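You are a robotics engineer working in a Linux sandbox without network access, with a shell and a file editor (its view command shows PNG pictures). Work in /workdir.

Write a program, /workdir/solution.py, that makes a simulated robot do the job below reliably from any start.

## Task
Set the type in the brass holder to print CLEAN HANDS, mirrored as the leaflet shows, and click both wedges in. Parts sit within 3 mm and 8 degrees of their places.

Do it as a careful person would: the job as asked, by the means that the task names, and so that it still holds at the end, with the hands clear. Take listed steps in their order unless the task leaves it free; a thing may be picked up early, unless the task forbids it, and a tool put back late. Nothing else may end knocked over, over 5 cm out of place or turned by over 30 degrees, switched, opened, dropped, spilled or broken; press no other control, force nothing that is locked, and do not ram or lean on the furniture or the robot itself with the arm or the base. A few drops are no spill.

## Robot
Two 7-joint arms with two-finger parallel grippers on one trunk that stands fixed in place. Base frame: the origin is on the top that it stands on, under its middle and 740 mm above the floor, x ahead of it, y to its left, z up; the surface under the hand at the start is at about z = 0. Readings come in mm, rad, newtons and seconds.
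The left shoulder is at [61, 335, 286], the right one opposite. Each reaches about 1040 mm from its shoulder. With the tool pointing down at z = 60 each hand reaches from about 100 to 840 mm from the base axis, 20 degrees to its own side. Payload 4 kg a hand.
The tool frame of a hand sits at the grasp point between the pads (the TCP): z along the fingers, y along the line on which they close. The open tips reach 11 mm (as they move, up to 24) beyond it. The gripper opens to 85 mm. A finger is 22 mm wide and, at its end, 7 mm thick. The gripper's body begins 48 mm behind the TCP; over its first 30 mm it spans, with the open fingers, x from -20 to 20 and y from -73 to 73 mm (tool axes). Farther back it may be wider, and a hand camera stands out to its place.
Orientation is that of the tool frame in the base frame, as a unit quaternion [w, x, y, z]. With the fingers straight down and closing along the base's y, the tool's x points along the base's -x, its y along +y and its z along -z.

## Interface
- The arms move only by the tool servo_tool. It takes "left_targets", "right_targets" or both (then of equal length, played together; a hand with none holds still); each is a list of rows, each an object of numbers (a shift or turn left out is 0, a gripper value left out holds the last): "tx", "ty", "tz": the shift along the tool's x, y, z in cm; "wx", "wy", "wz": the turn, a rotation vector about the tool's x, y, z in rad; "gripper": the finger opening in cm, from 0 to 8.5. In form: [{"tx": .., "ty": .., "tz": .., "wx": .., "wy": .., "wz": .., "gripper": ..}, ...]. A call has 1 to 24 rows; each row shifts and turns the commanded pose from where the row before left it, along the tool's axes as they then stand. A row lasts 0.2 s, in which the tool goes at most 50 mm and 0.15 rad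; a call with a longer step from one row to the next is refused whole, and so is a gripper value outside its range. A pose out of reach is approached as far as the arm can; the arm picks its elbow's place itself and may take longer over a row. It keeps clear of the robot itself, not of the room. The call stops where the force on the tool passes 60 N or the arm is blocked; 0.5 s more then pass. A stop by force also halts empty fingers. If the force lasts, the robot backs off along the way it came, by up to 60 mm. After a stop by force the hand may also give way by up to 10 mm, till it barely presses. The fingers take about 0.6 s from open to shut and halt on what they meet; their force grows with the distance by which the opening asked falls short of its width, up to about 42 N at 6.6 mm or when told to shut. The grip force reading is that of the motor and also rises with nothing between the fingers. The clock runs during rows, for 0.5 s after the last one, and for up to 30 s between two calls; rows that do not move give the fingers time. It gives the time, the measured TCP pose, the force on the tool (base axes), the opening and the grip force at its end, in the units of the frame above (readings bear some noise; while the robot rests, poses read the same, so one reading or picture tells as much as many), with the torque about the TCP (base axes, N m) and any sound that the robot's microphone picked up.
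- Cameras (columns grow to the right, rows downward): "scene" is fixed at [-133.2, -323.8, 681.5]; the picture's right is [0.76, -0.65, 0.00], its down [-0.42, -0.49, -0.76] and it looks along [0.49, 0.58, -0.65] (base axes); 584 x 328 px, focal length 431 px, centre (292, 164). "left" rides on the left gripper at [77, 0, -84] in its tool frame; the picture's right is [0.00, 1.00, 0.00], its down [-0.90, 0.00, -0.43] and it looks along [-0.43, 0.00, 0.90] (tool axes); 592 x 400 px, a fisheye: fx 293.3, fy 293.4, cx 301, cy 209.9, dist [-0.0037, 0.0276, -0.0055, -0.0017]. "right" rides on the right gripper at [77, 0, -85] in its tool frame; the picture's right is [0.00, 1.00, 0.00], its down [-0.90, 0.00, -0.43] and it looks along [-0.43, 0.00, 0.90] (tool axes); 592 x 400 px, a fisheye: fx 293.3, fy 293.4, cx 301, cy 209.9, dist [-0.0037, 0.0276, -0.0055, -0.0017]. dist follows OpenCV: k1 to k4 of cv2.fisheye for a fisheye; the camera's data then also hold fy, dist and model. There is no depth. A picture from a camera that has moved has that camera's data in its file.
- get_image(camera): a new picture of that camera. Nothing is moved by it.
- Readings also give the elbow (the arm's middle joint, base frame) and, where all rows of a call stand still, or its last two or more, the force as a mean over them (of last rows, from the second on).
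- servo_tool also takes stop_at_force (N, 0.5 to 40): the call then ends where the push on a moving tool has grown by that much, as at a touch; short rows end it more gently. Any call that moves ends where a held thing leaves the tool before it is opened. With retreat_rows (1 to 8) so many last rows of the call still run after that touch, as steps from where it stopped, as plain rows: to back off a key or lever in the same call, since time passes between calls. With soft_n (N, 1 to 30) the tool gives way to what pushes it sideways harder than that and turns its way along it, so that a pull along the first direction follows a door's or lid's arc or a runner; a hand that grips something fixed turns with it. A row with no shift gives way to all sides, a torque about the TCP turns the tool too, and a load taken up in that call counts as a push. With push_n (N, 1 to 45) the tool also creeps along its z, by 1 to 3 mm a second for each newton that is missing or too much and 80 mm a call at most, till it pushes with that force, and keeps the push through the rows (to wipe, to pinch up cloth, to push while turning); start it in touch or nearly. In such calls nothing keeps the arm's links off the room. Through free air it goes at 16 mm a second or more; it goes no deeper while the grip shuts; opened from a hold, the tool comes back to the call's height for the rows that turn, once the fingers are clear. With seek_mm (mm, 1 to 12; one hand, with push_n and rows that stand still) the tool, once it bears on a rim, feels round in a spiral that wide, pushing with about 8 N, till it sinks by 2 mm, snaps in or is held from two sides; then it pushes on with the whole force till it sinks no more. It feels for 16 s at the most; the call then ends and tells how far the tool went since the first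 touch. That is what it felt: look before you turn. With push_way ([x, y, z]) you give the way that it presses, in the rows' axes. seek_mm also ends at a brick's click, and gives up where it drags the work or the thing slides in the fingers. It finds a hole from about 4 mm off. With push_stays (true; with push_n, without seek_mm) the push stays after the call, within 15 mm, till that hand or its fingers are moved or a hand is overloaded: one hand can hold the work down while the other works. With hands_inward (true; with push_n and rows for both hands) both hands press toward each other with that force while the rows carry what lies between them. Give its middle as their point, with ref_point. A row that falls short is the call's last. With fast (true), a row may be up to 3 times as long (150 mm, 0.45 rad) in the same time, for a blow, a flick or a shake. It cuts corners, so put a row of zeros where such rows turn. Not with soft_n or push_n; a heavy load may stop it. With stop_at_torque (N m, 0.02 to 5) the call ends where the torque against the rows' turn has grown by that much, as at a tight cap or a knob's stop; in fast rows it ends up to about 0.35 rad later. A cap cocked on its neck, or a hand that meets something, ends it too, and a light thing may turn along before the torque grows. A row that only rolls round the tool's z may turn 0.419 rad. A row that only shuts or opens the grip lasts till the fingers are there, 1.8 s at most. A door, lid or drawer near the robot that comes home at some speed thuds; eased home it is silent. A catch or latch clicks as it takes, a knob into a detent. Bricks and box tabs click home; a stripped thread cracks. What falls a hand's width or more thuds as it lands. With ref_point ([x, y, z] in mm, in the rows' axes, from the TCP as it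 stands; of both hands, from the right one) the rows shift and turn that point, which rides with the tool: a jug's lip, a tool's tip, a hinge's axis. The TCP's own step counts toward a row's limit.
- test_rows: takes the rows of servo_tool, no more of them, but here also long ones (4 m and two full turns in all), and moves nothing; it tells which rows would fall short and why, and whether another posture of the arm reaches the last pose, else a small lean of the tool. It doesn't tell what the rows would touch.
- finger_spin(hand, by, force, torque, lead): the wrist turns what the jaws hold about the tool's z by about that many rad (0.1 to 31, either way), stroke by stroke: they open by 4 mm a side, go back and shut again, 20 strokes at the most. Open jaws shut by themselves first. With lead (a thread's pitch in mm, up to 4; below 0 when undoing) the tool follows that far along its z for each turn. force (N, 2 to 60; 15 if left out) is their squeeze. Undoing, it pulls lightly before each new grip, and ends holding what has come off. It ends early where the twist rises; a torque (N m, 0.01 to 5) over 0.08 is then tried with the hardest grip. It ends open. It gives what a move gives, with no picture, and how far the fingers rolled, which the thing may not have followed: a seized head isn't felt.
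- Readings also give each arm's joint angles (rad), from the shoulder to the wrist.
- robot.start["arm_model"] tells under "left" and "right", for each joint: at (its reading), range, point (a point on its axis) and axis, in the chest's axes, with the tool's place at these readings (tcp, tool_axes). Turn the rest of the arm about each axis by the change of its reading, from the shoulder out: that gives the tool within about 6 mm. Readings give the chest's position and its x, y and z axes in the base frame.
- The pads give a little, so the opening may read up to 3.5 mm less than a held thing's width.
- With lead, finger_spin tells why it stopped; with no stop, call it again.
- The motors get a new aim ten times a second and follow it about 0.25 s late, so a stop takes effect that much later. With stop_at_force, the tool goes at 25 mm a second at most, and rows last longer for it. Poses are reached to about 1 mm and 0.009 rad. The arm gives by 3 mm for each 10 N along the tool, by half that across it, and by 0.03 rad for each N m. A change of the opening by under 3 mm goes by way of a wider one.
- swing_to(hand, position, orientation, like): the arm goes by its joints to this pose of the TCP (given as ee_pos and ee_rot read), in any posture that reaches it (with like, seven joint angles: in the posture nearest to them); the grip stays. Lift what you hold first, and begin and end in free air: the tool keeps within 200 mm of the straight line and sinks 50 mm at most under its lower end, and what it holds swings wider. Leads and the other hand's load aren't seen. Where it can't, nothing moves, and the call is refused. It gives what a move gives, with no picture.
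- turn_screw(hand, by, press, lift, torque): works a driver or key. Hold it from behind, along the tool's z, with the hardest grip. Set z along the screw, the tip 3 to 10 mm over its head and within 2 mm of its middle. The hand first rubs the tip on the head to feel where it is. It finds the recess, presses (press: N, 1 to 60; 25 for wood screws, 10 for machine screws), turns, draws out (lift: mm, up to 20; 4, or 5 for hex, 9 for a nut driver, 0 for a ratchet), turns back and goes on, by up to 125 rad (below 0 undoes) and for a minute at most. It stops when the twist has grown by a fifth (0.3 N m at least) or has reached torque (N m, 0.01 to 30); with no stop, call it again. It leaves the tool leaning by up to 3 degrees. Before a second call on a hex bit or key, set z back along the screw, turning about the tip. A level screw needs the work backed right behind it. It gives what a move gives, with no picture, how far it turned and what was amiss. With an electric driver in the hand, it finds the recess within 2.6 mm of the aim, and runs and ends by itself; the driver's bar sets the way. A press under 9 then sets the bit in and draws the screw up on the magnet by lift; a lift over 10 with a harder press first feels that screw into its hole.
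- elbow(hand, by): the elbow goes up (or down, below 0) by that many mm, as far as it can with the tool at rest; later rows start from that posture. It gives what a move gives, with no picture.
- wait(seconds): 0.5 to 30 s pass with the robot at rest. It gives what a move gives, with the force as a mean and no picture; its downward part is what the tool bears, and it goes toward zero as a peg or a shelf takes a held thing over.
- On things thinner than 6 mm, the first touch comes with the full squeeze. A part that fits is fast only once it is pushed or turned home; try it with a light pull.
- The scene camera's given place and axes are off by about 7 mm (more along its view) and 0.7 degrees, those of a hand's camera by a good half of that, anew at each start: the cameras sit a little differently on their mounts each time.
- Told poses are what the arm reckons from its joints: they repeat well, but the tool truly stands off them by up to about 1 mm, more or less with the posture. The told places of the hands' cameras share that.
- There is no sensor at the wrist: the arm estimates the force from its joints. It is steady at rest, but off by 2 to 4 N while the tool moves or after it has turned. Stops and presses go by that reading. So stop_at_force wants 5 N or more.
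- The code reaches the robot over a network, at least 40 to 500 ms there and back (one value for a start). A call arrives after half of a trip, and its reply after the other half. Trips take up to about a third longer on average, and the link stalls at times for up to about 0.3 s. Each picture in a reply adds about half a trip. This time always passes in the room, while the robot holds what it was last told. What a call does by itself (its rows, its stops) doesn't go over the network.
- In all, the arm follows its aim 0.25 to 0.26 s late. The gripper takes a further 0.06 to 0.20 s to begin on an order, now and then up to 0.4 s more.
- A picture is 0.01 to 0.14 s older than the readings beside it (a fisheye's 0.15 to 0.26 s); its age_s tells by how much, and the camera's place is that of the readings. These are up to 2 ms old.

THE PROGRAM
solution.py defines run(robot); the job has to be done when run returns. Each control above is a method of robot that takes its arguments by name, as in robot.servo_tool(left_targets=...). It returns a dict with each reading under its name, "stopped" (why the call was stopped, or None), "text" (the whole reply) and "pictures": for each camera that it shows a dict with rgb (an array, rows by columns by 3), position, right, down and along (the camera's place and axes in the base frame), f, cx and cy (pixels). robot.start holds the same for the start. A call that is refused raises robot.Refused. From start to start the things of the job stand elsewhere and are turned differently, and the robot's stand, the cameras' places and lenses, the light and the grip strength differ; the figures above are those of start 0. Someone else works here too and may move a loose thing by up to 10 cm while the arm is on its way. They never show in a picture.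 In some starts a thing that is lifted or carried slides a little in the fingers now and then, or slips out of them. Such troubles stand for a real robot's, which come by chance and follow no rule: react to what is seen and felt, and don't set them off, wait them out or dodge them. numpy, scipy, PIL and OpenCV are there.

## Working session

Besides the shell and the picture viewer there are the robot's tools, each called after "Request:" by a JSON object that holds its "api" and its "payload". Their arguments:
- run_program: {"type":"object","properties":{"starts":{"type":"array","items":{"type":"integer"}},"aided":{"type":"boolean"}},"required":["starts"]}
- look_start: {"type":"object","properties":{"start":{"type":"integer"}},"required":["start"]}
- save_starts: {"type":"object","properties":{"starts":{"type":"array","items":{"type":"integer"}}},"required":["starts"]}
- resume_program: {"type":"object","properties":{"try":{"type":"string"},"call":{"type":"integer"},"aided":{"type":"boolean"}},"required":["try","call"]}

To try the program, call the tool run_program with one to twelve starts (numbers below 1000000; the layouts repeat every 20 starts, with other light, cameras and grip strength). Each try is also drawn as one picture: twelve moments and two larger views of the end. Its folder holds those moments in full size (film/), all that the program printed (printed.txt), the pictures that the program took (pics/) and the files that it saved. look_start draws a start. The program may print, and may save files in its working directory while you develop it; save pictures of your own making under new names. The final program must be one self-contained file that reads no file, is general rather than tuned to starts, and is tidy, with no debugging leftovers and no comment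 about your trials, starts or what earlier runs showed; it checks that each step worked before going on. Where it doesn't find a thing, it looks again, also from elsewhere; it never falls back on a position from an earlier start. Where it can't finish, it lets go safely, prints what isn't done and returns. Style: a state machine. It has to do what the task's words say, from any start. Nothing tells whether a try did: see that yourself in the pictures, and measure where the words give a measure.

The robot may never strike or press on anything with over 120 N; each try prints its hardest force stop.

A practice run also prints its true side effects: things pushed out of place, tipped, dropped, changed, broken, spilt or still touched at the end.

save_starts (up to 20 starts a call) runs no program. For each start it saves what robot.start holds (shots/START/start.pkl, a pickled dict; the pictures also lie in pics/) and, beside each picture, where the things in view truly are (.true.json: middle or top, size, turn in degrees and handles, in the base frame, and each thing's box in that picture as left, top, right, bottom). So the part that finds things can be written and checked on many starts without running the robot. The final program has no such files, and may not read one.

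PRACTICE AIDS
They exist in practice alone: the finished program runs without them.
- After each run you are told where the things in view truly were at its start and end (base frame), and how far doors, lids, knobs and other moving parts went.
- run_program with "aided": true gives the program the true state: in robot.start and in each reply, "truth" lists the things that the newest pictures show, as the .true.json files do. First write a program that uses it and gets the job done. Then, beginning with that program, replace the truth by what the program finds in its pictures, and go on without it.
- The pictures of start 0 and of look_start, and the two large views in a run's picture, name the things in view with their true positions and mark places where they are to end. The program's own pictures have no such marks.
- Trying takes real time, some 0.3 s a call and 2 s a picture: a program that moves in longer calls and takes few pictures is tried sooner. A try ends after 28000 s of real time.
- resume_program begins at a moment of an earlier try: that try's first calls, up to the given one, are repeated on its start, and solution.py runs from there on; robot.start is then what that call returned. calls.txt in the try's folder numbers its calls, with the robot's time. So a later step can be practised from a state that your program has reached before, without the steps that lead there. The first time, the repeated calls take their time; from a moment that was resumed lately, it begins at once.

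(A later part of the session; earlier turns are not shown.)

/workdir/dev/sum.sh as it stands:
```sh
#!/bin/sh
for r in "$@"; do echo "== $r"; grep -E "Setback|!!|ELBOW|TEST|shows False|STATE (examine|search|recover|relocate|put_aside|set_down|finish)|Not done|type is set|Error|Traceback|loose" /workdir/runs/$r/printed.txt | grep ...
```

```bash
cd /workdir; ls runs/011_start10 | grep -v "pkl" ; du -sh runs; df -h /workdir | tail -1; W=260 dev/sum.sh 011_start10 011_start13 011_start14 011_start4
```

```text
calls.txt
film
film.png
pics
printed.txt
solution.py
845M	runs
/dev/vda        252G  2.4G   79G   3% /
== 011_start10
    loose [('D', [423, 202, 18], 0.93), ('L', [378, -82, 18], 0.92), ('A', [195, -217, 18], 0.9), ('A', [367, 231, 18], 0.79), ('wedge', [207, 206, 16], 0.81), ('H', [423, -179, 18], 0.93), ('E', [412, 122, 18], 0.93), ('Y', [348, -147, 18], 0.92), ('heart', [
    !! left 214.2 stopped in row 9 (left hand): the held thing left the tool; the commanded pose is now the measured one
Setback: the part slipped out
STATE recover call 175 t 214 4 ('L', [376.0, -80.0, 18.0])
    loose [('D', [423, 202, 18], 0.93), ('A', [195, -217, 18], 0.9), ('wedge', [207, 206, 16], 0.81), ('H', [423, -179, 18], 0.93), ('Y', [348, -147, 18], 0.92), ('heart', [388, 45, 18], 0.95), ('T', [289, 114, 18], 0.94), ('wedge', [336, 295, 16], 0.81), ('C'
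STATE examine call 264 t 322 7 (None, [122.0, 71.0, 8.0])
STATE set_down call 289 t 351 7 (None, [121.0, 68.0, 8.0])
STATE examine call 295 t 360 7 (None, [208.0, 123.0, 14.0])
STATE set_down call 318 t 389 7 (None, [208.0, 122.0, 14.0])
STATE examine call 326 t 401 7 (None, [208.0, 123.0, 18.0])
STATE examine call 387 t 472 9 (None, [123.0, -211.0, 8.0])
    !! right 477.0 right hand out of reach, approached as far as the arm can: row 1
    ELBOW right [ 101. -485.  675.] [  90. -394.  701.] [0.2 0.2 0. ]
STATE set_down call 415 t 506 9 (None, [122.0, -212.0, 8.0])
STATE examine call 421 t 515 9 (None, [187.0, -157.0, 14.0])
STATE set_down call 444 t 542 9 (None, [186.0, -157.0, 14.0])
STATE examine call 452 t 554 9 (None, [187.0, -157.0, 18.0])
STATE finish call 585 t 709 14 ('wedge', [336.0, 296.0, 16.0])
The type is set and both wedges have clicked in.
2
== 011_start13
    loose [('S', [428, -105, 18], 0.92), ('N', [259, -143, 18], 0.93), ('Y', [398, 3, 18], 0.93), ('L', [400, 203, 18], 0.94), ('E', [215, 188, 18], 0.94), ('H', [220, -26, 18], 0.91), ('wedge', [457, 6, 16], 0.84), ('wedge', [443, 197, 16], 0.87), ('A', [214,
    !! left 334.3 heard: pop
STATE examine call 269 t 370 8 ('D', [233.0, 391.0, 18.0])
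STATE set_down call 290 t 398 8 ('D', [237.0, 390.0, 18.0])
STATE examine call 392 t 542 12 ('heart', [275.0, 428.0, 18.0])
    !! left 552.0 left hand out of reach, approached as far as the arm can: row 1
    ELBOW left [226. 455. 652.] [232. 431. 657.] [ 0.2  0.2 -0.3]
    !! left 556.9 left hand out of reach, approached as far as the arm can: row 1
    ELBOW left [211. 494. 643.] [224. 440. 657.] [ 0.2 -0.2  0.1]
    !! left 560.6 left hand out of reach, approached as far as the arm can: row 1
    ELBOW left [220. 452. 655.] [229. 419. 661.] [-0.2 -0.8  0.3]
    !! left 565.4 left hand out of reach, approached as far as the arm can: row 1
    ELBOW left [173. 458. 670.] [184. 427. 676.] [-0.1 -0.2 -0.2]
    !! left 569.9 left hand out of reach, approached as far as the arm can: row 1
    ELBOW left [163. 442. 678.] [163. 442. 678.] [-0.2 -0.1  0.1]
    !! left 574.2 left hand out of reach, approached as far as the arm can: row 1
    ELBOW left [179. 428. 678.] [178. 427. 678.] [0.1 0.  0.2]
STATE set_down call 425 t 586 12 ('heart', [274.0, 429.0, 18.0])
    !! left 596.3 left hand out of reach, approached as far as the arm can: row 1
    ELBOW left [245. 415. 654.] [246. 415. 654.] [-0.1  0.  -0.5]
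STATE finish call 485 t 665 14 ('wedge', [456.0, 7.0, 16.0])
The type is set and both wedges have clicked in.
2
== 011_start14
    loose [('heart', [379, -93, 18], 0.93), ('A', [217, -218, 18], 0.91), ('A', [390, 33, 18], 0.9), ('Y', [348, -97, 18], 0.93), ('E', [147, 28, 18], 0.94), ('C', [425, -38, 18], 0.9), ('H', [435, 151, 18], 0.9), ('L', [143, -74, 18], 0.94), ('N', [320, 224, 
STATE examine call 145 t 175 3 ('E', [147.0, 28.0, 18.0])
STATE set_down call 166 t 201 3 ('E', [148.0, 28.0, 18.0])
STATE examine call 193 t 233 4 ('L', [143.0, -74.0, 18.0])
Setback: the fingers did not get the part
STATE recover call 214 t 260 4 ('L', [143.0, -73.0, 18.0])
    loose [('heart', [379, -93, 18], 0.93), ('A', [217, -218, 18], 0.91), ('Y', [348, -97, 18], 0.93), ('C', [425, -38, 18], 0.9), ('H', [435, 151, 18], 0.9), ('N', [320, 224, 18], 0.87), ('T', [291, 164, 18], 0.93), ('wedge', [341, 275, 16], 0.89), ('wedge', 
STATE examine call 307 t 370 7 (None, [124.0, -206.0, 9.0])
STATE set_down call 332 t 403 7 (None, [124.0, -205.0, 9.0])
STATE examine call 338 t 412 7 (None, [189.0, -146.0, 15.0])
STATE set_down call 363 t 441 7 (None, [188.0, -147.0, 15.0])
STATE examine call 371 t 454 7 (None, [189.0, -146.0, 18.0])
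STATE finish call 552 t 666 14 ('wedge', [341.0, 275.0, 16.0])
The type is set and both wedges have clicked in.
2
== 011_start4
    loose [('C', [253, 202, 18], 0.91), ('S', [214, 196, 18], 0.89), ('N', [445, 164, 18], 0.91), ('A', [248, 290, 18], 0.92), ('A', [177, 70, 18], 0.93), ('T', [293, 212, 18], 0.93), ('wedge', [327, 30, 16], 0.77), ('E', [153, 17, 18], 0.93), ('D', [193, 274,
STATE examine call 353 t 450 12 (None, [118.0, 109.0, 8.0])
STATE set_down call 378 t 485 12 (None, [117.0, 112.0, 8.0])
STATE examine call 384 t 494 12 (None, [191.0, 205.0, 14.0])
STATE set_down call 407 t 524 12 (None, [191.0, 206.0, 14.0])
STATE examine call 415 t 537 12 (None, [191.0, 205.0, 18.0])
    !! right 596.2 right hand out of reach, approached as far as the arm can: row 1
    ELBOW right [ 194. -537.  627.] [ 110. -368.  702.] [-0.2  1.  -0.6]
STATE finish call 492 t 632 14 ('wedge', [327.0, 408.0, 16.0])
The type is set and both wedges have clicked in.
2
```

```bash
cd /workdir; grep -B14 -A14 "heard: pop" runs/011_start13/printed.txt | cut -c1-190; echo ------; grep -B22 -A26 "did not get the part" runs/011_start14/printed.txt | cut -c1-190; echo -----; grep -B12 -A3 "ELBOW right" runs/011_start4/printed.txt | cut -c1-190
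```

```text
    mv l 319.2 [448.  199.8  86.2] e [-0.7  0.   0.5] [-0.  -0.1  0.1] F [-0.  1. -1.] w 17.9
STATE bring call 233 t 319 6 ('wedge', [442.0, 198.0, 16.0])
    mv l 322.4 [364.1 120.7  86.3] e [-0.8  0.   0.4] [ 0.4 -0.  -0.1] F [-2. -0. -1.] w 17.9 j [  5  35 -41 118  36  41 -16] [  34. -199.] el [297 315 633]
    mv l 324.7 [322.4  81.1  86.2] e [ 0.  -0.   0.2] [-0.1  0.1 -0.1] F [-1.  1. -2.] w 17.9 j [  8  38 -51 119  44  44   4] [  33. -227.] el [316 303 619]
    pic 41 left bring
    held d [1.32 0.36 0.39] [ 0.  -0.6  0.1] match 0.85 holder [302.7 136.3  21.7  -0.   -0.  -90.1]
      truth wedge [323.0, 84.0, 60.0] -91.0 0 est-true [-1.   2.  -1.2]
STATE insert call 238 t 325 6 ('wedge', [442.0, 198.0, 16.0])
    mv l 326.6 [323.   83.6  78.3] e [0.4 0.5 0.4] [ 0.   0.1 -0.1] F [-1.  1. -2.] w 17.9
    mv l 328.4 [323.   83.6  62.3] e [ 0.6 -0.1  0. ] [-0.  -0.   0.2] F [-0.  0.  1.] w 17.9
    mv l 330.8 [323.   83.6  51.3] e [ 0.5 -0.5 -0.2] [-0.  -0.   0.2] F [-0. -0.  1.] w 17.9
STATE lock call 241 t 331 6 ('wedge', [442.0, 198.0, 16.0])
    !! left 332.5 heard: snap
    mv l 332.5 [323.   83.6  47.3] e [ 0.5 -0.4  1.6] [ 0.  -0.1  0.1] F [2. 0. 4.] w 17.9
    !! left 334.3 heard: pop
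    mv l 335.8 [323.3  83.4  71.1] e [-0.5  0.7 -0.9] [-0.1  0.  -0.2] F [ 0. -0.  0.] w 25.9
STATE choose call 244 t 336 7 ('wedge', [442.0, 198.0, 16.0])
STATE approach call 244 t 336 7 ('S', [428.0, -105.0, 18.0])
    mv l 339.1 [345.8 210.3 146.6] e [0.4 0.4 0.2] [-0.3 -0.1  0.3] F [ 0. -1.  0.] w 25.9 j [-13  19 -43 124  19  43 -23] [  41. -178.] el [191 367 684]
    mv l 342.2 [368.6 336.8 222.2] e [0.2 0.  0.3] [-0.1 -0.1 -0.3] F [0. 0. 0.] w 25.9 j [-24   8 -25 116   3  57 -56] [  57. -128.] el [105 357 703]
    mv l 344.5 [380. 400. 260.] e [ 1.3 -0.6 -0.2] [0.  0.2 0.2] F [1. 0. 0.] w 25.9 j [-27   7 -16 109   2  65 -80] [  65. -102.] el [101 357 704]
    mv r 347.5 [ 426.1 -108.8   76.9] e [2.  1.1 1.1] [ 0.3  0.  -0.3] F [ 0. -0. -2.] w 31.2 j [ 57  38  39 109 -34  45  62] [  38. -150.] el [ 209 -111  613]
    pic 42 right approach
    part S [ 427.  -105.7   18.    -0.    -0.  -117.8] 0.95
      truth S [427.0, -104.0, 18.0] -118.0 0 est-true [-0.  -1.7  0. ]
STATE grasp call 253 t 348 7 ('S', [427.0, -106.0, 18.0])
    mv r 349.4 [ 424.9 -109.6   58.9] e [ 0.4 -0.5  0.7] [-0.1  0.1  0. ] F [ 0. -0.  0.] w 31.2
    mv r 351.1 [ 424.9 -109.6   42.9] e [ 0.3  0.1 -0.5] [-0.1  0.1  0. ] F [ 0.  0. -0.] w 31.2
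    mv r 355.1 [ 425.1 -109.5   84.6] e [-0.4  0.4  0.9] [ 0.1 -0.4 -0.1] F [-0.  1.  2.] w 17.9
------
    mv l 231.5 [274.5  30.1  71.1] e [-0.2 -0.2 -0.1] [-0.  -0.1 -0.1] F [ 1. -1. -1.] w 26.0
STATE verify call 190 t 232 3 ('E', [229.0, -106.0, 18.0])
    mv l 232.7 [274.4  55.   78.7] e [-0.1  0.7 -0.4] [ 0.1 -0.1 -0.1] F [ 1. -0.  0.] w 31.2
    pic 34 left verify
    shows True E True E 0.95 [ 0.5 -0.   0.   0.   0.  -0.4]
STATE choose call 193 t 233 4 ('E', [229.0, -106.0, 18.0])
STATE examine call 193 t 233 4 ('L', [143.0, -74.0, 18.0])
    mv l 236.1 [134.8 -69.2  75. ] e [-0.7  0.1 -0.4] [ 0.3  0.1 -0.1] F [ 3.  2. -0.] w 31.2 j [ 55  38 -35 111  33  41 -80] [  36. -131.] el [212 123 619]
    pic 35 left examine
    mv l 239.5 [157.7 -64.2  74.4] e [ 0.  -0.   0.7] [-0.4  0.   0.1] F [ 1.  0. -2.] w 31.2 j [ 29  53 -61 107  39  51 -15] [  44. -220.] el [356 176 543]
    pic 36 left examine
    mv l 242.7 [154.8 -72.1  75. ] e [ 0.   0.3 -0.5] [ 0.2 -0.1  0. ] F [-2. -2. -0.] w 31.2 j [ 31  58 -71 108  56  61  29] [  39. -270.] el [369 154 511]
    mv l 245.5 [152.1 -79.2  75. ] e [ 0.5  0.3 -0.1] [ 0.1 -0.1  0.1] F [-5. -7.  0.] w 31.2 j [ 35  63 -77 108  67  71  73] [  37. -312.] el [371 125 482]
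    pic 37 left examine
    part L [143.3 -72.8  18.    0.    0.   80.1] 0.94
      truth L [233.0, -69.0, 18.0] 89.0 0 est-true [-89.7  -3.8   0. ]
STATE grasp call 204 t 246 4 ('L', [143.0, -73.0, 18.0])
    mv l 249.8 [154.2 -76.6  73.4] e [-0.1 -0.8  0.5] [ 0.  -0.1 -0. ] F [-1. -2. -1.] w 29.3 j [ 38  53 -65 109  58  59   6] [  36. -238.] el [328 130 541]
    mv l 252.6 [145.7 -74.4  72. ] e [0.3 0.2 0.5] [ 0.1 -0.   0.1] F [ 2.  2. -1.] w 29.3 j [ 46  44 -48 110  45  47 -58] [  36. -163.] el [265 127 592]
    mv l 255.0 [143.3 -72.8  70.9] e [0.2 0.4 0.4] [-0.5  0.  -0.4] F [ 3.  1. -1.] w 29.3 j [ 54  39 -35 111  33  40 -99] [  34. -112.] el [217 124 617]
    mv l 256.1 [143.3 -72.8  57. ] e [-0.5  0.6 -0.4] [ 0.1 -0.1  0.1] F [2. 2. 0.] w 29.3
    mv l 257.5 [143.3 -72.8  41. ] e [ 0.3 -0.4 -0.4] [0.3 0.3 0.1] F [ 1. -1. -1.] w 29.3
Setback: the fingers did not get the part
STATE recover call 214 t 260 4 ('L', [143.0, -73.0, 18.0])
    mv l 263.3 [143.6 -73.3  71. ] e [ 0.5 -0.2  0.4] [-0.1  0.1  0. ] F [-0.  1.  0.] w 28.9
    mv l 266.4 [ 115.8 -120.4  110. ] e [-0.2  0.4 -0.6] [0.1 0.1 0.3] F [-2. -0.  2.] w 85.1 j [  70   35  -18  101   14   47 -156] [ 46. -37.] el [145 108 633]
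    pic 38 left recover
    mv l 269.5 [113.7 -77.1 120.1] e [0.  0.3 0.1] [-0.1 -0.2 -0. ] F [ 1.  1. -0.] w 85.1 j [ 44  38 -44 106  16  48 -98] [  49. -114.] el [249 159 621]
    mv l 270.7 [113.5 -72.8 121.2] e [ 0.  -0.1  0.1] [-0.2 -0.1 -0.1] F [-0.  1.  0.] w 85.1
    pic 39 left recover
    mv l 273.9 [154.3 -30.5 110.2] e [-0.1  0.2  0.6] [-0.1  0.  -0.1] F [-2. -2.  1.] w 85.1 j [ 23  49 -66 111  36  54 -35] [  47. -199.] el [351 215 568]
    mv l 275.5 [166.6 -17.8 106.9] e [ 0.  -0.2 -0.4] [0.3 0.  0.1] F [-3. -1.  1.] w 85.1 j [ 19  53 -72 112  42  57 -19] [  47. -222.] el [377 231 545]
    pic 40 left recover
    mat [309.  34.   6.   0.   0.  90.] [399. 168.] holder [253.6  33.9  22.3  -0.   -0.  -90.1] [array([  4.5,   2.2, -13.1,  -0. ,   0.1,   0.2]), array([-1.9,  0.5, -3.7, -0.1,  0.1,  0.1
    loose [('heart', [379, -93, 18], 0.93), ('A', [217, -218, 18], 0.91), ('Y', [348, -97, 18], 0.93), ('C', [425, -38, 18], 0.9), ('H', [435, 151, 18], 0.9), ('N', [320, 224, 18], 0.87), ('
STATE choose call 229 t 276 4 ('L', [143.0, -73.0, 18.0])
STATE approach call 229 t 276 4 ('L', [234.0, -69.0, 18.0])
    mv l 277.6 [234.2 -64.4  76.9] e [-0.2 -0.2 -0.2] [ 0.   0.2 -0.2] F [-3. -2.  0.] w 31.2 j [ 29  52 -61 106  54  57 -23] [  38. -205.] el [349 178 551]
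    pic 41 left approach
    part L [232.8 -68.1  18.    0.    0.   88.8] 0.95
      truth L [233.0, -69.0, 18.0] 89.0 0 est-true [-0.2  0.9  0. ]
STATE grasp call 232 t 278 4 ('L', [233.0, -68.0, 18.0])
    mv l 279.9 [232.9 -63.7  58.9] e [ 1.6 -0.8  0.4] [-0.2 -0.2  0.2] F [-2. -1.  2.] w 31.2
    mv l 282.4 [232.9 -63.7  42.9] e [-0.3 -0.1  0.5] [-0.2 -0.2  0.2] F [ 0.  1. -1.] w 31.2
    mv l 286.1 [232.8 -63.8  84.3] e [-0.1 -0.1  0.7] [0.1 0.2 0.1] F [ 0. -0. -1.] w 18.1
STATE bring call 236 t 286 4 ('L', [233.0, -68.0, 18.0])
    mv l 289.0 [249.  -33.2  84.5] e [0.5 0.3 0.6] [-0.1 -0.  -0.3] F [ 2.  2. -2.] w 18.1 j [ 32  40 -45 110  40  46 -80] [  37. -137.] el [292 193 609]
    mv l 291.8 [265.3  -2.7  84.4] e [-0.9 -0.5 -0.5] [ 0.  -0.   0.1] F [ 2.  0. -0.] w 18.1 j [  40   33  -26  114   23   38 -134] [ 35. -68.] el [238 190 640]
    mv l 293.8 [273.5  12.6  84.3] e [0.4 0.3 0.3] [ 0. -0. -0.] F [ 0. -1.  0.] w 18.1 j [  45   30  -15  116   13   35 -158] [ 34. -34.] el [213 185 650]
-----
    shows True heart True heart 0.95 [ 1.9 -0.2  0.   0.   0.  -0.3]
STATE choose call 453 t 581 13 ('heart', [190.0, 207.0, 18.0])
STATE inspect call 453 t 581 13 ('heart', [190.0, 207.0, 18.0])
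    mv r 583.7 [254.3  30.4 100. ] e [ 0.3  0.1 -0.2] [0.  0.  0.2] F [ 0.  1. -0.] w 85.2
    pic 69 right inspect
    mv r 587.1 [300.2  76.3 100. ] e [ 0.  -0.3 -0.8] [-0.1  0.2 -0. ] F [ 2.  1. -2.] w 85.2 j [ 22  58 -69  97  58  69  58] [ 46. -74.] el [ 390 -206  516]
    mv r 588.7 [309.3  85.4 100. ] e [-0.1  0.9  0.8] [0.2 0.  0. ] F [ 2.  1. -3.] w 85.2
    pic 70 right inspect
STATE choose call 461 t 589 13 ('heart', [190.0, 207.0, 18.0])
STATE approach call 461 t 589 13 ('wedge', [327.0, 408.0, 16.0])
    mv r 593.4 [ 363.7 -287.9  223.2] e [-0.1 -0.4  0.7] [ 0.  -0.2 -0.2] F [ 1.  1. -2.] w 85.2 j [-54  37 -94 116  39  72  59] [ 57. -73.] el [ 194 -537  627]
    !! right 596.2 right hand out of reach, approached as far as the arm can: row 1
    ELBOW right [ 194. -537.  627.] [ 110. -368.  702.] [-0.2  1.  -0.6]
    mv r 598.3 [ 380. -400.  260.] e [-0.3 -1.1 -0.2] [0.3 0.  0.2] F [ 1.  1. -1.] w 85.2 j [-42   8 -33 109   5  65  98] [ 65. -77.] el [  97 -372  703]
    mv l 601.5 [332.8 406.2  76.9] e [-0.4  0.5 -0. ] [ 0.   0.  -0.2] F [-0.  4.  1.] w 30.8 j [  -2   23   17  135  -16   24 -129] [ 23. -33.] el [222 342 674]
    pic 71 left approach
```

```bash
cd /workdir; grep -B12 -A24 "held thing left" runs/011_start10/printed.txt | cut -c1-190; for r in 010_start0 010_start1 011_start10 011_start13 011_start14 011_start4; do echo $r; grep -h "heard" runs/$r/printed.txt; done
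```

```text
STATE choose call 164 t 200 4 ('E', [411.0, 123.0, 18.0])
STATE approach call 164 t 200 4 ('L', [378.0, -82.0, 18.0])
    mv l 201.8 [376.3 -77.3  76.9] e [ 0.2 -0.3 -0.9] [ 0.2 -0.3 -0.1] F [-1. -2. -3.] w 30.7 j [ 24  54 -51  89  47  61 -17] [  48. -199.] el [371 197 536]
    pic 32 left approach
    part L [375.5 -79.9  18.    0.    0.  110.4] 0.93
      truth L [377.0, -81.0, 18.0] 111.0 0 est-true [-1.5  1.1  0. ]
STATE grasp call 167 t 202 4 ('L', [376.0, -80.0, 18.0])
    mv l 203.2 [374.  -75.8  58.9] e [-0.5  0.3  0.4] [-0.3  0.4 -0.1] F [-1. -5. -0.] w 30.7
    mv l 204.9 [374.  -75.8  42.9] e [-0.9  0.1  0.2] [-0.  -0.  -0.1] F [0. 3. 1.] w 30.7
    mv l 208.6 [373.5 -75.8  84.1] e [-0.1  0.4  1.3] [-0.2 -0.  -0. ] F [ 1. -2. -3.] w 17.9
STATE bring call 171 t 209 4 ('L', [376.0, -80.0, 18.0])
    mv l 211.6 [327.6 -58.5  84.5] e [0.6 0.3 0.5] [ 0.4  0.1 -0.2] F [0. 0. 1.] w 17.9 j [ 34  43 -34  98  30  49 -84] [  44. -122.] el [298 178 598]
    !! left 214.2 stopped in row 9 (left hand): the held thing left the tool; the commanded pose is now the measured one
    mv l 214.2 [281.7 -41.3  84.2] e [12.1 -6.  -0.3] [ -0.5  -0.1 -19.3] F [ 1. -1. -4.] w 0.0 j [  45   36  -19  105   17   41 -129] [ 40. -66.] el [240 160 626]
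Setback: the part slipped out
STATE recover call 175 t 214 4 ('L', [376.0, -80.0, 18.0])
    mv l 216.7 [293.8 -47.1  83.8] e [0.1 0.  0. ] [-0. -0. -0.] F [-0.  0.  0.] w 0.0
    mv l 218.1 [269.1 -90.8 110. ] e [-0.7 -0.5  0.7] [ 0.3 -0.2 -0.2] F [-0.  0.  2.] w 85.1
    pic 33 left recover
    mv l 221.3 [253.4 -33.1 110.2] e [ 0.6  0.6 -1.8] [-0.3 -0.2 -0.1] F [0. 1. 1.] w 85.1 j [ 35  35 -39 109  30  46 -81] [  41. -127.] el [259 199 633]
    mv l 222.9 [248.9 -15.7 110. ] e [0.2 0.1 0.8] [-0.1  0.1  0.2] F [-1.  0.  3.] w 85.1 j [ 30  35 -45 112  33  47 -63] [  40. -149.] el [270 216 633]
    pic 34 left recover
    mv l 226.0 [306.8  -0.2 110.2] e [-0.3 -0.4 -0.8] [-0.   0.2  0.1] F [-0. -0.  3.] w 85.1 j [ 14  46 -62 108  48  58   1] [  42. -226.] el [351 265 583]
    mv l 227.7 [324.1   4.4 110. ] e [-0.5 -0.1  0.1] [ 0.1 -0.1 -0.2] F [-2. -2.  2.] w 85.1 j [ 11  50 -67 107  53  62  21] [  42. -249.] el [374 280 562]
    pic 35 left recover
    mat [307.5 -17.    6.    0.    0.   90. ] [399. 170.] holder [252.7 -16.   22.2  -0.   -0.  -90.3] [array([ 1.7, -1.3,  2.5, -0.1,  0.1,  0.2]), array([ 2.6, -2.3, -1.9,  0.1, -0.5,  0.6
    loose [('D', [423, 202, 18], 0.93), ('A', [195, -217, 18], 0.9), ('wedge', [207, 206, 16], 0.81), ('H', [423, -179, 18], 0.93), ('Y', [348, -147, 18], 0.92), ('heart', [388, 45, 18], 0.9
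STATE choose call 190 t 228 4 ('L', [376.0, -80.0, 18.0])
STATE approach call 190 t 228 4 ('L', [320.0, -50.0, 18.0])
    mv l 230.3 [315.7 -51.6  76.9] e [-0.   0.4 -0.2] [0.2 0.3 0.3] F [-1. -4.  0.] w 30.7 j [ 19  59 -69 100  60  67  50] [  42. -280.] el [403 225 507]
    pic 36 left approach
    part L [ 320.6  -49.5   18.    -0.    -0.  -155.3] 0.94
      truth L [321.0, -50.0, 18.0] -156.0 0 est-true [-0.4  0.5  0. ]
STATE grasp call 193 t 230 4 ('L', [321.0, -50.0, 18.0])
    mv l 231.7 [316.6 -51.4  58.9] e [ 0.3 -0.3  1.1] [-0.2 -0.  -0. ] F [-1. -2.  2.] w 30.7
    mv l 233.4 [316.6 -51.4  42.9] e [-0.1 -0.1 -0.2] [-0.2 -0.  -0.1] F [-1. -1. -1.] w 30.7
    mv l 237.1 [316.6 -51.4  83.5] e [0.6 0.  0.2] [-0.1 -0.   0. ] F [ 1.  0. -2.] w 17.9
010_start0
    !! right 338.8 heard: snap
    !! right 646.8 heard: snap
010_start1
    !! right 346.8 heard: snap
    !! right 617.0 heard: snap
011_start10
    !! right 318.8 heard: snap
    !! left 700.3 heard: snap
011_start13
    !! left 332.5 heard: snap
    !! left 334.3 heard: pop
    !! left 652.6 heard: snap
011_start14
    !! right 366.9 heard: snap
    !! left 656.9 heard: snap
011_start4
    !! right 311.2 heard: snap
    !! left 620.6 heard: snap
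```

```bash
cd /workdir && ls && wc -l src/*.py dev/*.py && cat build.sh && cat src/a_geometry.py src/e_arm.py
```

```text
build.sh
dev
pics
runs
shots
solution.py
src
start0
   124 src/a_geometry.py
   117 src/b_models.py
   250 src/c_vision.py
   213 src/d_scene.py
   148 src/e_arm.py
   223 src/f_plan.py
   467 src/g_job.py
    83 dev/base.py
    46 dev/calib0.py
    31 dev/cam.py
    20 dev/e1.py
    45 dev/e2.py
    45 dev/e3.py
    53 dev/e4.py
     8 dev/ed.py
    14 dev/feat.py
    16 dev/glyphs.py
    99 dev/hook.py
    43 dev/lib.py
     9 dev/mont.py
    11 dev/t1.py
    32 dev/t10.py
    42 dev/t11.py
    13 dev/t12.py
    15 dev/t13.py
    14 dev/t14.py
     7 dev/t15.py
    25 dev/t16.py
     8 dev/t2.py
    28 dev/t3.py
    28 dev/t4.py
    24 dev/t5.py
    25 dev/t6.py
    18 dev/t7.py
    22 dev/t8.py
    10 dev/t9.py
     9 dev/vm.py
    22 dev/zoom.py
  2407 total
#!/bin/sh
cd /workdir; cat src/[a-g]_*.py > solution.py; [ "$1" = final ] || cat dev/hook.py >> solution.py; python3 -c "import solution" && wc -l solution.py
"""Sets CLEAN HANDS, mirrored, in the brass type holder and locks both rows with their wedges.

Lengths are in mm, angles in degrees, poses are 4 x 4 matrices in the base frame.
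"""
import functools
import itertools
from dataclasses import dataclass, replace

import cv2
import numpy as np
from scipy import ndimage
from scipy.optimize import least_squares
from scipy.spatial.transform import Rotation

# ---------------------------------------------------------------- the kit

MAT_TOP = 6.0
HOLDER_HALF = np.array([66.0, 39.0, 8.0])   # x runs toward the blue dots, y toward the first row
HOLDER_TOP = MAT_TOP + 16.0
SLOT_HALF = np.array([55.1, 9.6])
SLOT_DEPTH = 10.0
SLOT_FLOOR = HOLDER_TOP - SLOT_DEPTH
SLOT_Y = (20.0, -20.0)
DOT_X = 60.7
HALF = {"block": np.array([8.0, 9.0, 12.0]), "wedge": np.array([6.0, 9.0, 10.0])}
PAD_HALF = np.array([7.5, 8.5])
WOOD_TOP, PAD_TOP, GLYPH_MID = 8.0, 10.5, 11.25

# As the leaflet shows them, from the holder's plain end to the dots.
ROWS = (("heart", "N", "A", "E", "L", "C", "wedge"), ("S", "D", "N", "A", "H", "heart", "wedge"))
SAME_UPSIDE_DOWN = ("H", "N", "S", "wedge")


# ---------------------------------------------------------------- poses

def shift(x=0.0, y=0.0, z=0.0):
    pose = np.tile(np.eye(4), np.broadcast(x, y, z).shape + (1, 1))
    pose[..., 0, 3], pose[..., 1, 3], pose[..., 2, 3] = x, y, z
    return pose


def turn(x=0.0, y=0.0, z=0.0):
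    """The turn by a rotation vector."""
    vector = np.stack(np.broadcast_arrays(x, y, z), -1).astype(float)
    pose = np.tile(np.eye(4), vector.shape[:-1] + (1, 1))
    matrices = Rotation.from_rotvec(vector.reshape(-1, 3), degrees=True).as_matrix()
    pose[..., :3, :3] = matrices.reshape(vector.shape[:-1] + (3, 3))
    return pose


def place_of(pose):
    return pose[..., :3, 3]


def moved_to(pose, place):
    pose = pose.copy()
    pose[..., :3, 3] = place
    return pose


def raised(pose, height):
    return shift(z=height) @ pose


def rotation_vector(pose):
    return Rotation.from_matrix(pose[:3, :3]).as_rotvec(degrees=True)


def heading(vector):
    return np.degrees(np.arctan2(vector[1], vector[0]))


def wrap(angle):
    return (angle + 180.0) % 360.0 - 180.0


def carry(pose, points):
    """Points given in the frame of one pose (or of each of many), in the outer frame."""
    return points @ np.swapaxes(pose[..., :3, :3], -1, -2) + pose[..., None, :3, 3]


def grid(*axes):
    return np.stack(np.meshgrid(*axes, indexing="ij"), -1).reshape(-1, len(axes))


def span(reach, step):
    count = int(reach / step)
    return np.arange(-count, count + 1) * float(step)


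def corners_of(half):
    return grid(*zip(-half, half))


def box_distance(points, half):
    """Signed distance of points from a box about the origin."""
    beyond = np.abs(points) - half
    return np.linalg.norm(np.maximum(beyond, 0), axis=-1) + np.minimum(beyond.max(-1), 0)


inverse = np.linalg.inv
norm = np.linalg.norm


# ---------------------------------------------------------------- the hand's shape

def tip_reach(opening):
    """How far the fingertips stand beyond the TCP; they swing on links 57 mm long."""
    return 24.0 - 57.0 + np.sqrt(57.0 ** 2 - (opening / 2 - 6.3) ** 2)


def hand_boxes(opening):
    """The hand as boxes (least corner, greatest corner) in the tool frame."""
    inner, tip = opening / 2, tip_reach(opening)
    finger = [((-11, inner, tip - 38), (11, inner + 7.5, tip)),
              ((-8, inner + 7, tip - 22), (8, inner + 13, tip - 5)),
              ((-14, inner + 3, tip - 40), (14, inner + 20, tip - 22)),
              ((-20, inner, tip - 58), (20, inner + 32, tip - 38)),
              ((-20, 10, -80), (20, 73, tip - 58))]
    mirrored = [((a[0], -b[1], a[2]), (b[0], -a[1], b[2])) for a, b in finger]
    body = [((-20, -40, -80), (20, 40, -48)), ((-40, -42, -170), (40, 42, -76)),
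            ((-56, -20, -120), (-35, 20, -78)), ((55, -19, -114), (98, 19, -78)),
            ((30, -49, -172), (80, 49, -128)), ((-46, -46, -330), (46, 46, -170))]
    return np.array(finger + mirrored + body, float)


# ---------------------------------------------------------------- the arms

DOWN = turn(y=180)                      # fingers down, closing along y
UPPER_ARM, FOREARM, WRIST_TO_TCP = 421.0, 314.0, 310.0
WRIST_RANGE = (256.0, 715.0)            # the wrist's distance from the shoulder
OPEN, WIDE = 31.0, 85.0


class Setback(Exception):
    """A step did not work out; the state machine looks again and goes on from there."""


def tool_pose(place, yaw, tilt=(0.0, 0.0)):
    return shift(*place) @ turn(*tilt) @ turn(z=yaw) @ DOWN


def yaw_and_tilt(tool):
    axis = np.cross((0, 0, -1), tool[:3, 2])[:2]
    tilt = axis / max(norm(axis), 1e-9) * np.degrees(np.arccos(np.clip(-tool[2, 2], -1, 1)))
    return heading((turn(*-tilt) @ tool @ DOWN)[:3, 0]), tilt


def rows_between(start, poses, stride):
    """Servo rows that lead through the poses, none longer than stride."""
    rows = []
    for pose in poses:
        way, spin = place_of(pose) - place_of(start), rotation_vector(inverse(start) @ pose)
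        count = int(max(1, np.ceil(norm(way) / stride), np.ceil(norm(spin) / (8.3 * max(1, stride / 50)))))
        for i in range(count):
            step = (start @ turn(*spin * i / count))[:3, :3].T @ way / count
            values = np.r_[step / 10, np.radians(spin / count)].tolist()
            rows.append(dict(zip(("tx", "ty", "tz", "wx", "wy", "wz"), values)))
        start = pose
    return rows


class Arm:
    def __init__(self, robot, side):
        self.robot, self.side = robot, side
        self.sign = 1 if side == "left" else -1
        points = np.array(robot.start["arm_model"][side]["point"])
        self.shoulder = robot.start["chest position"] + np.append(points[0, :2], points[1, 2])
        self.home = tool_pose((380, self.sign * 400, 260), -90)
        self.correction = np.eye(4)     # the camera's true place on its mount
        self.load = None                # the held part's pose in the tool frame
        self.sounds = ""
        self.read(robot.start)
        self.aim = self.tool            # the pose that the next rows start from, as best known

    def read(self, reply):
        w, x, y, z = reply[self.side + "_ee_rot"]
        self.tool = shift(*reply[self.side + "_ee_pos"])
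        self.tool[:3, :3] = Rotation.from_quat((x, y, z, w)).as_matrix()
        self.opening = reply[self.side + "_width"]
        self.elbow = np.array(reply[self.side + "_elbow"])
        self.sounds += reply["text"]
        return "the part slipped out" if self.lost_load else reply["stopped"]

    @property
    def lost_load(self):
        return self.load is not None and self.opening < 6

    def servo(self, rows, **options):
        return self.read(self.robot.servo_tool(**{self.side + "_targets": rows}, **options))

    def follow(self, poses, opening=None, stride=48.0, rest=0, **options):
        """Moves through the poses; gives the reason if the arm was stopped on the way."""
        rows = rows_between(self.aim, poses, stride) + [{"tz": 0.0}] * rest
        if opening is not None and abs(opening - self.opening) > 2:
            rows[0] = dict(rows[0], gripper=opening / 10)
        for first in range(0, len(rows), 24):
            stopped = self.servo(rows[first:first + 24], **options)
            if stopped:
                self.aim = self.tool
                return stopped
        goal, short = poses[-1], len(poses) < 3 and norm(place_of(poses[-1]) - place_of(self.aim)) < 45
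        missed = place_of(self.tool) - place_of(goal)
        # The arm's sag stays much the same over a short move, while its scatter is new each time.
        halfway = goal @ turn(*rotation_vector(inverse(goal) @ self.tool) / 2)
        self.aim = shift(*missed / 2) @ halfway if short and norm(missed) < 3 else self.tool
        return "the arm fell short" if norm(missed) > 7 else None

    def move(self, *poses, **options):
        stopped = self.follow(poses, **options)
        if stopped:
            raise Setback(stopped)

    def grip(self, opening):
        self.servo([{"gripper": opening / 10}])

    def raise_elbow(self):
        self.read(self.robot.elbow(hand=self.side, by=200))
        self.aim = self.tool

    def can_follow(self, poses):
        reply = self.robot.test_rows(**{self.side + "_targets": rows_between(self.aim, poses, 4000.0)})
        return "would fall short" not in reply["text"]

    def unfold(self):
        """Swings to the home pose, elbow up, which is the posture that all plans assume."""
        x, y, z, w = Rotation.from_matrix(self.home[:3, :3]).as_quat()
        self.read(self.robot.swing_to(hand=self.side, position=place_of(self.home).tolist(), orientation=[w, x, y, z],
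                                      like=[0, 0.3, 0, 1.9, 0, 0.9, -1.57 * self.sign]))
        self.aim = self.tool

    def look(self):
        picture = self.robot.get_image(camera=self.side)["pictures"][self.side]
        return View(picture, self.tool, self.opening, self.load, self.correction)

    def wrist(self, tool):
        return place_of(tool) - WRIST_TO_TCP * tool[:3, 2] - self.shoulder

    def posture(self, tool):
        """The wrist's bend, and its roll from -360 to 0, with the elbow up."""
        wrist = self.wrist(tool)
        distance = norm(wrist)
        along = np.clip((distance ** 2 + UPPER_ARM ** 2 - FOREARM ** 2) / (2 * distance), 0, UPPER_ARM)
        up = np.cross(np.cross(wrist, (0, 0, 1)), wrist)
        forearm = wrist - wrist * along / distance - up / norm(up) * np.sqrt(UPPER_ARM ** 2 - along ** 2)
        forearm = tool[:3, :3].T @ forearm / norm(forearm)
        return np.degrees(np.arccos(forearm[2])), heading(-forearm) % 360 - 360

    def reaches(self, tool):
        wrist = self.wrist(tool)
        if not (WRIST_RANGE[0] < norm(wrist) < WRIST_RANGE[1] and norm(wrist[:2]) > 130 and abs(heading(wrist)) < 115):
            return False
        bend, roll = self.posture(tool)
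        return 15 < bend < 110 and -340 < roll < -20

    def sweep(self, start, goal):
        """Poses from start to goal on a straight line, turning the way that the wrist's roll allows."""
        (yaw, tilt), (last_yaw, last_tilt) = yaw_and_tilt(start), yaw_and_tilt(goal)
        bearing = heading(self.wrist(start))
        swing = heading(self.wrist(goal)) - bearing
        roll = self.posture(goal)[1] - self.posture(start)[1]
        roll += wrap(last_yaw - yaw - swing - roll)
        way = place_of(goal) - place_of(start)
        count = int(max(norm(way) / 44, (abs(roll + swing) + norm(last_tilt - tilt)) / 7.5)) + 1
        poses = []
        for share in np.arange(1, count) / count:
            pose = tool_pose(place_of(start) + share * way, 0, tilt + share * (last_tilt - tilt))
            wrist = self.wrist(pose)
            needed = np.sqrt(max(WRIST_RANGE[0] ** 2 - wrist[2] ** 2, 130.0 ** 2))
            pose[:2, 3] += wrist[:2] * max(0, needed / norm(wrist[:2]) - 1)
            poses.append(pose @ turn(z=-(yaw + heading(wrist) - bearing + share * roll)))
        return poses + [goal]
```

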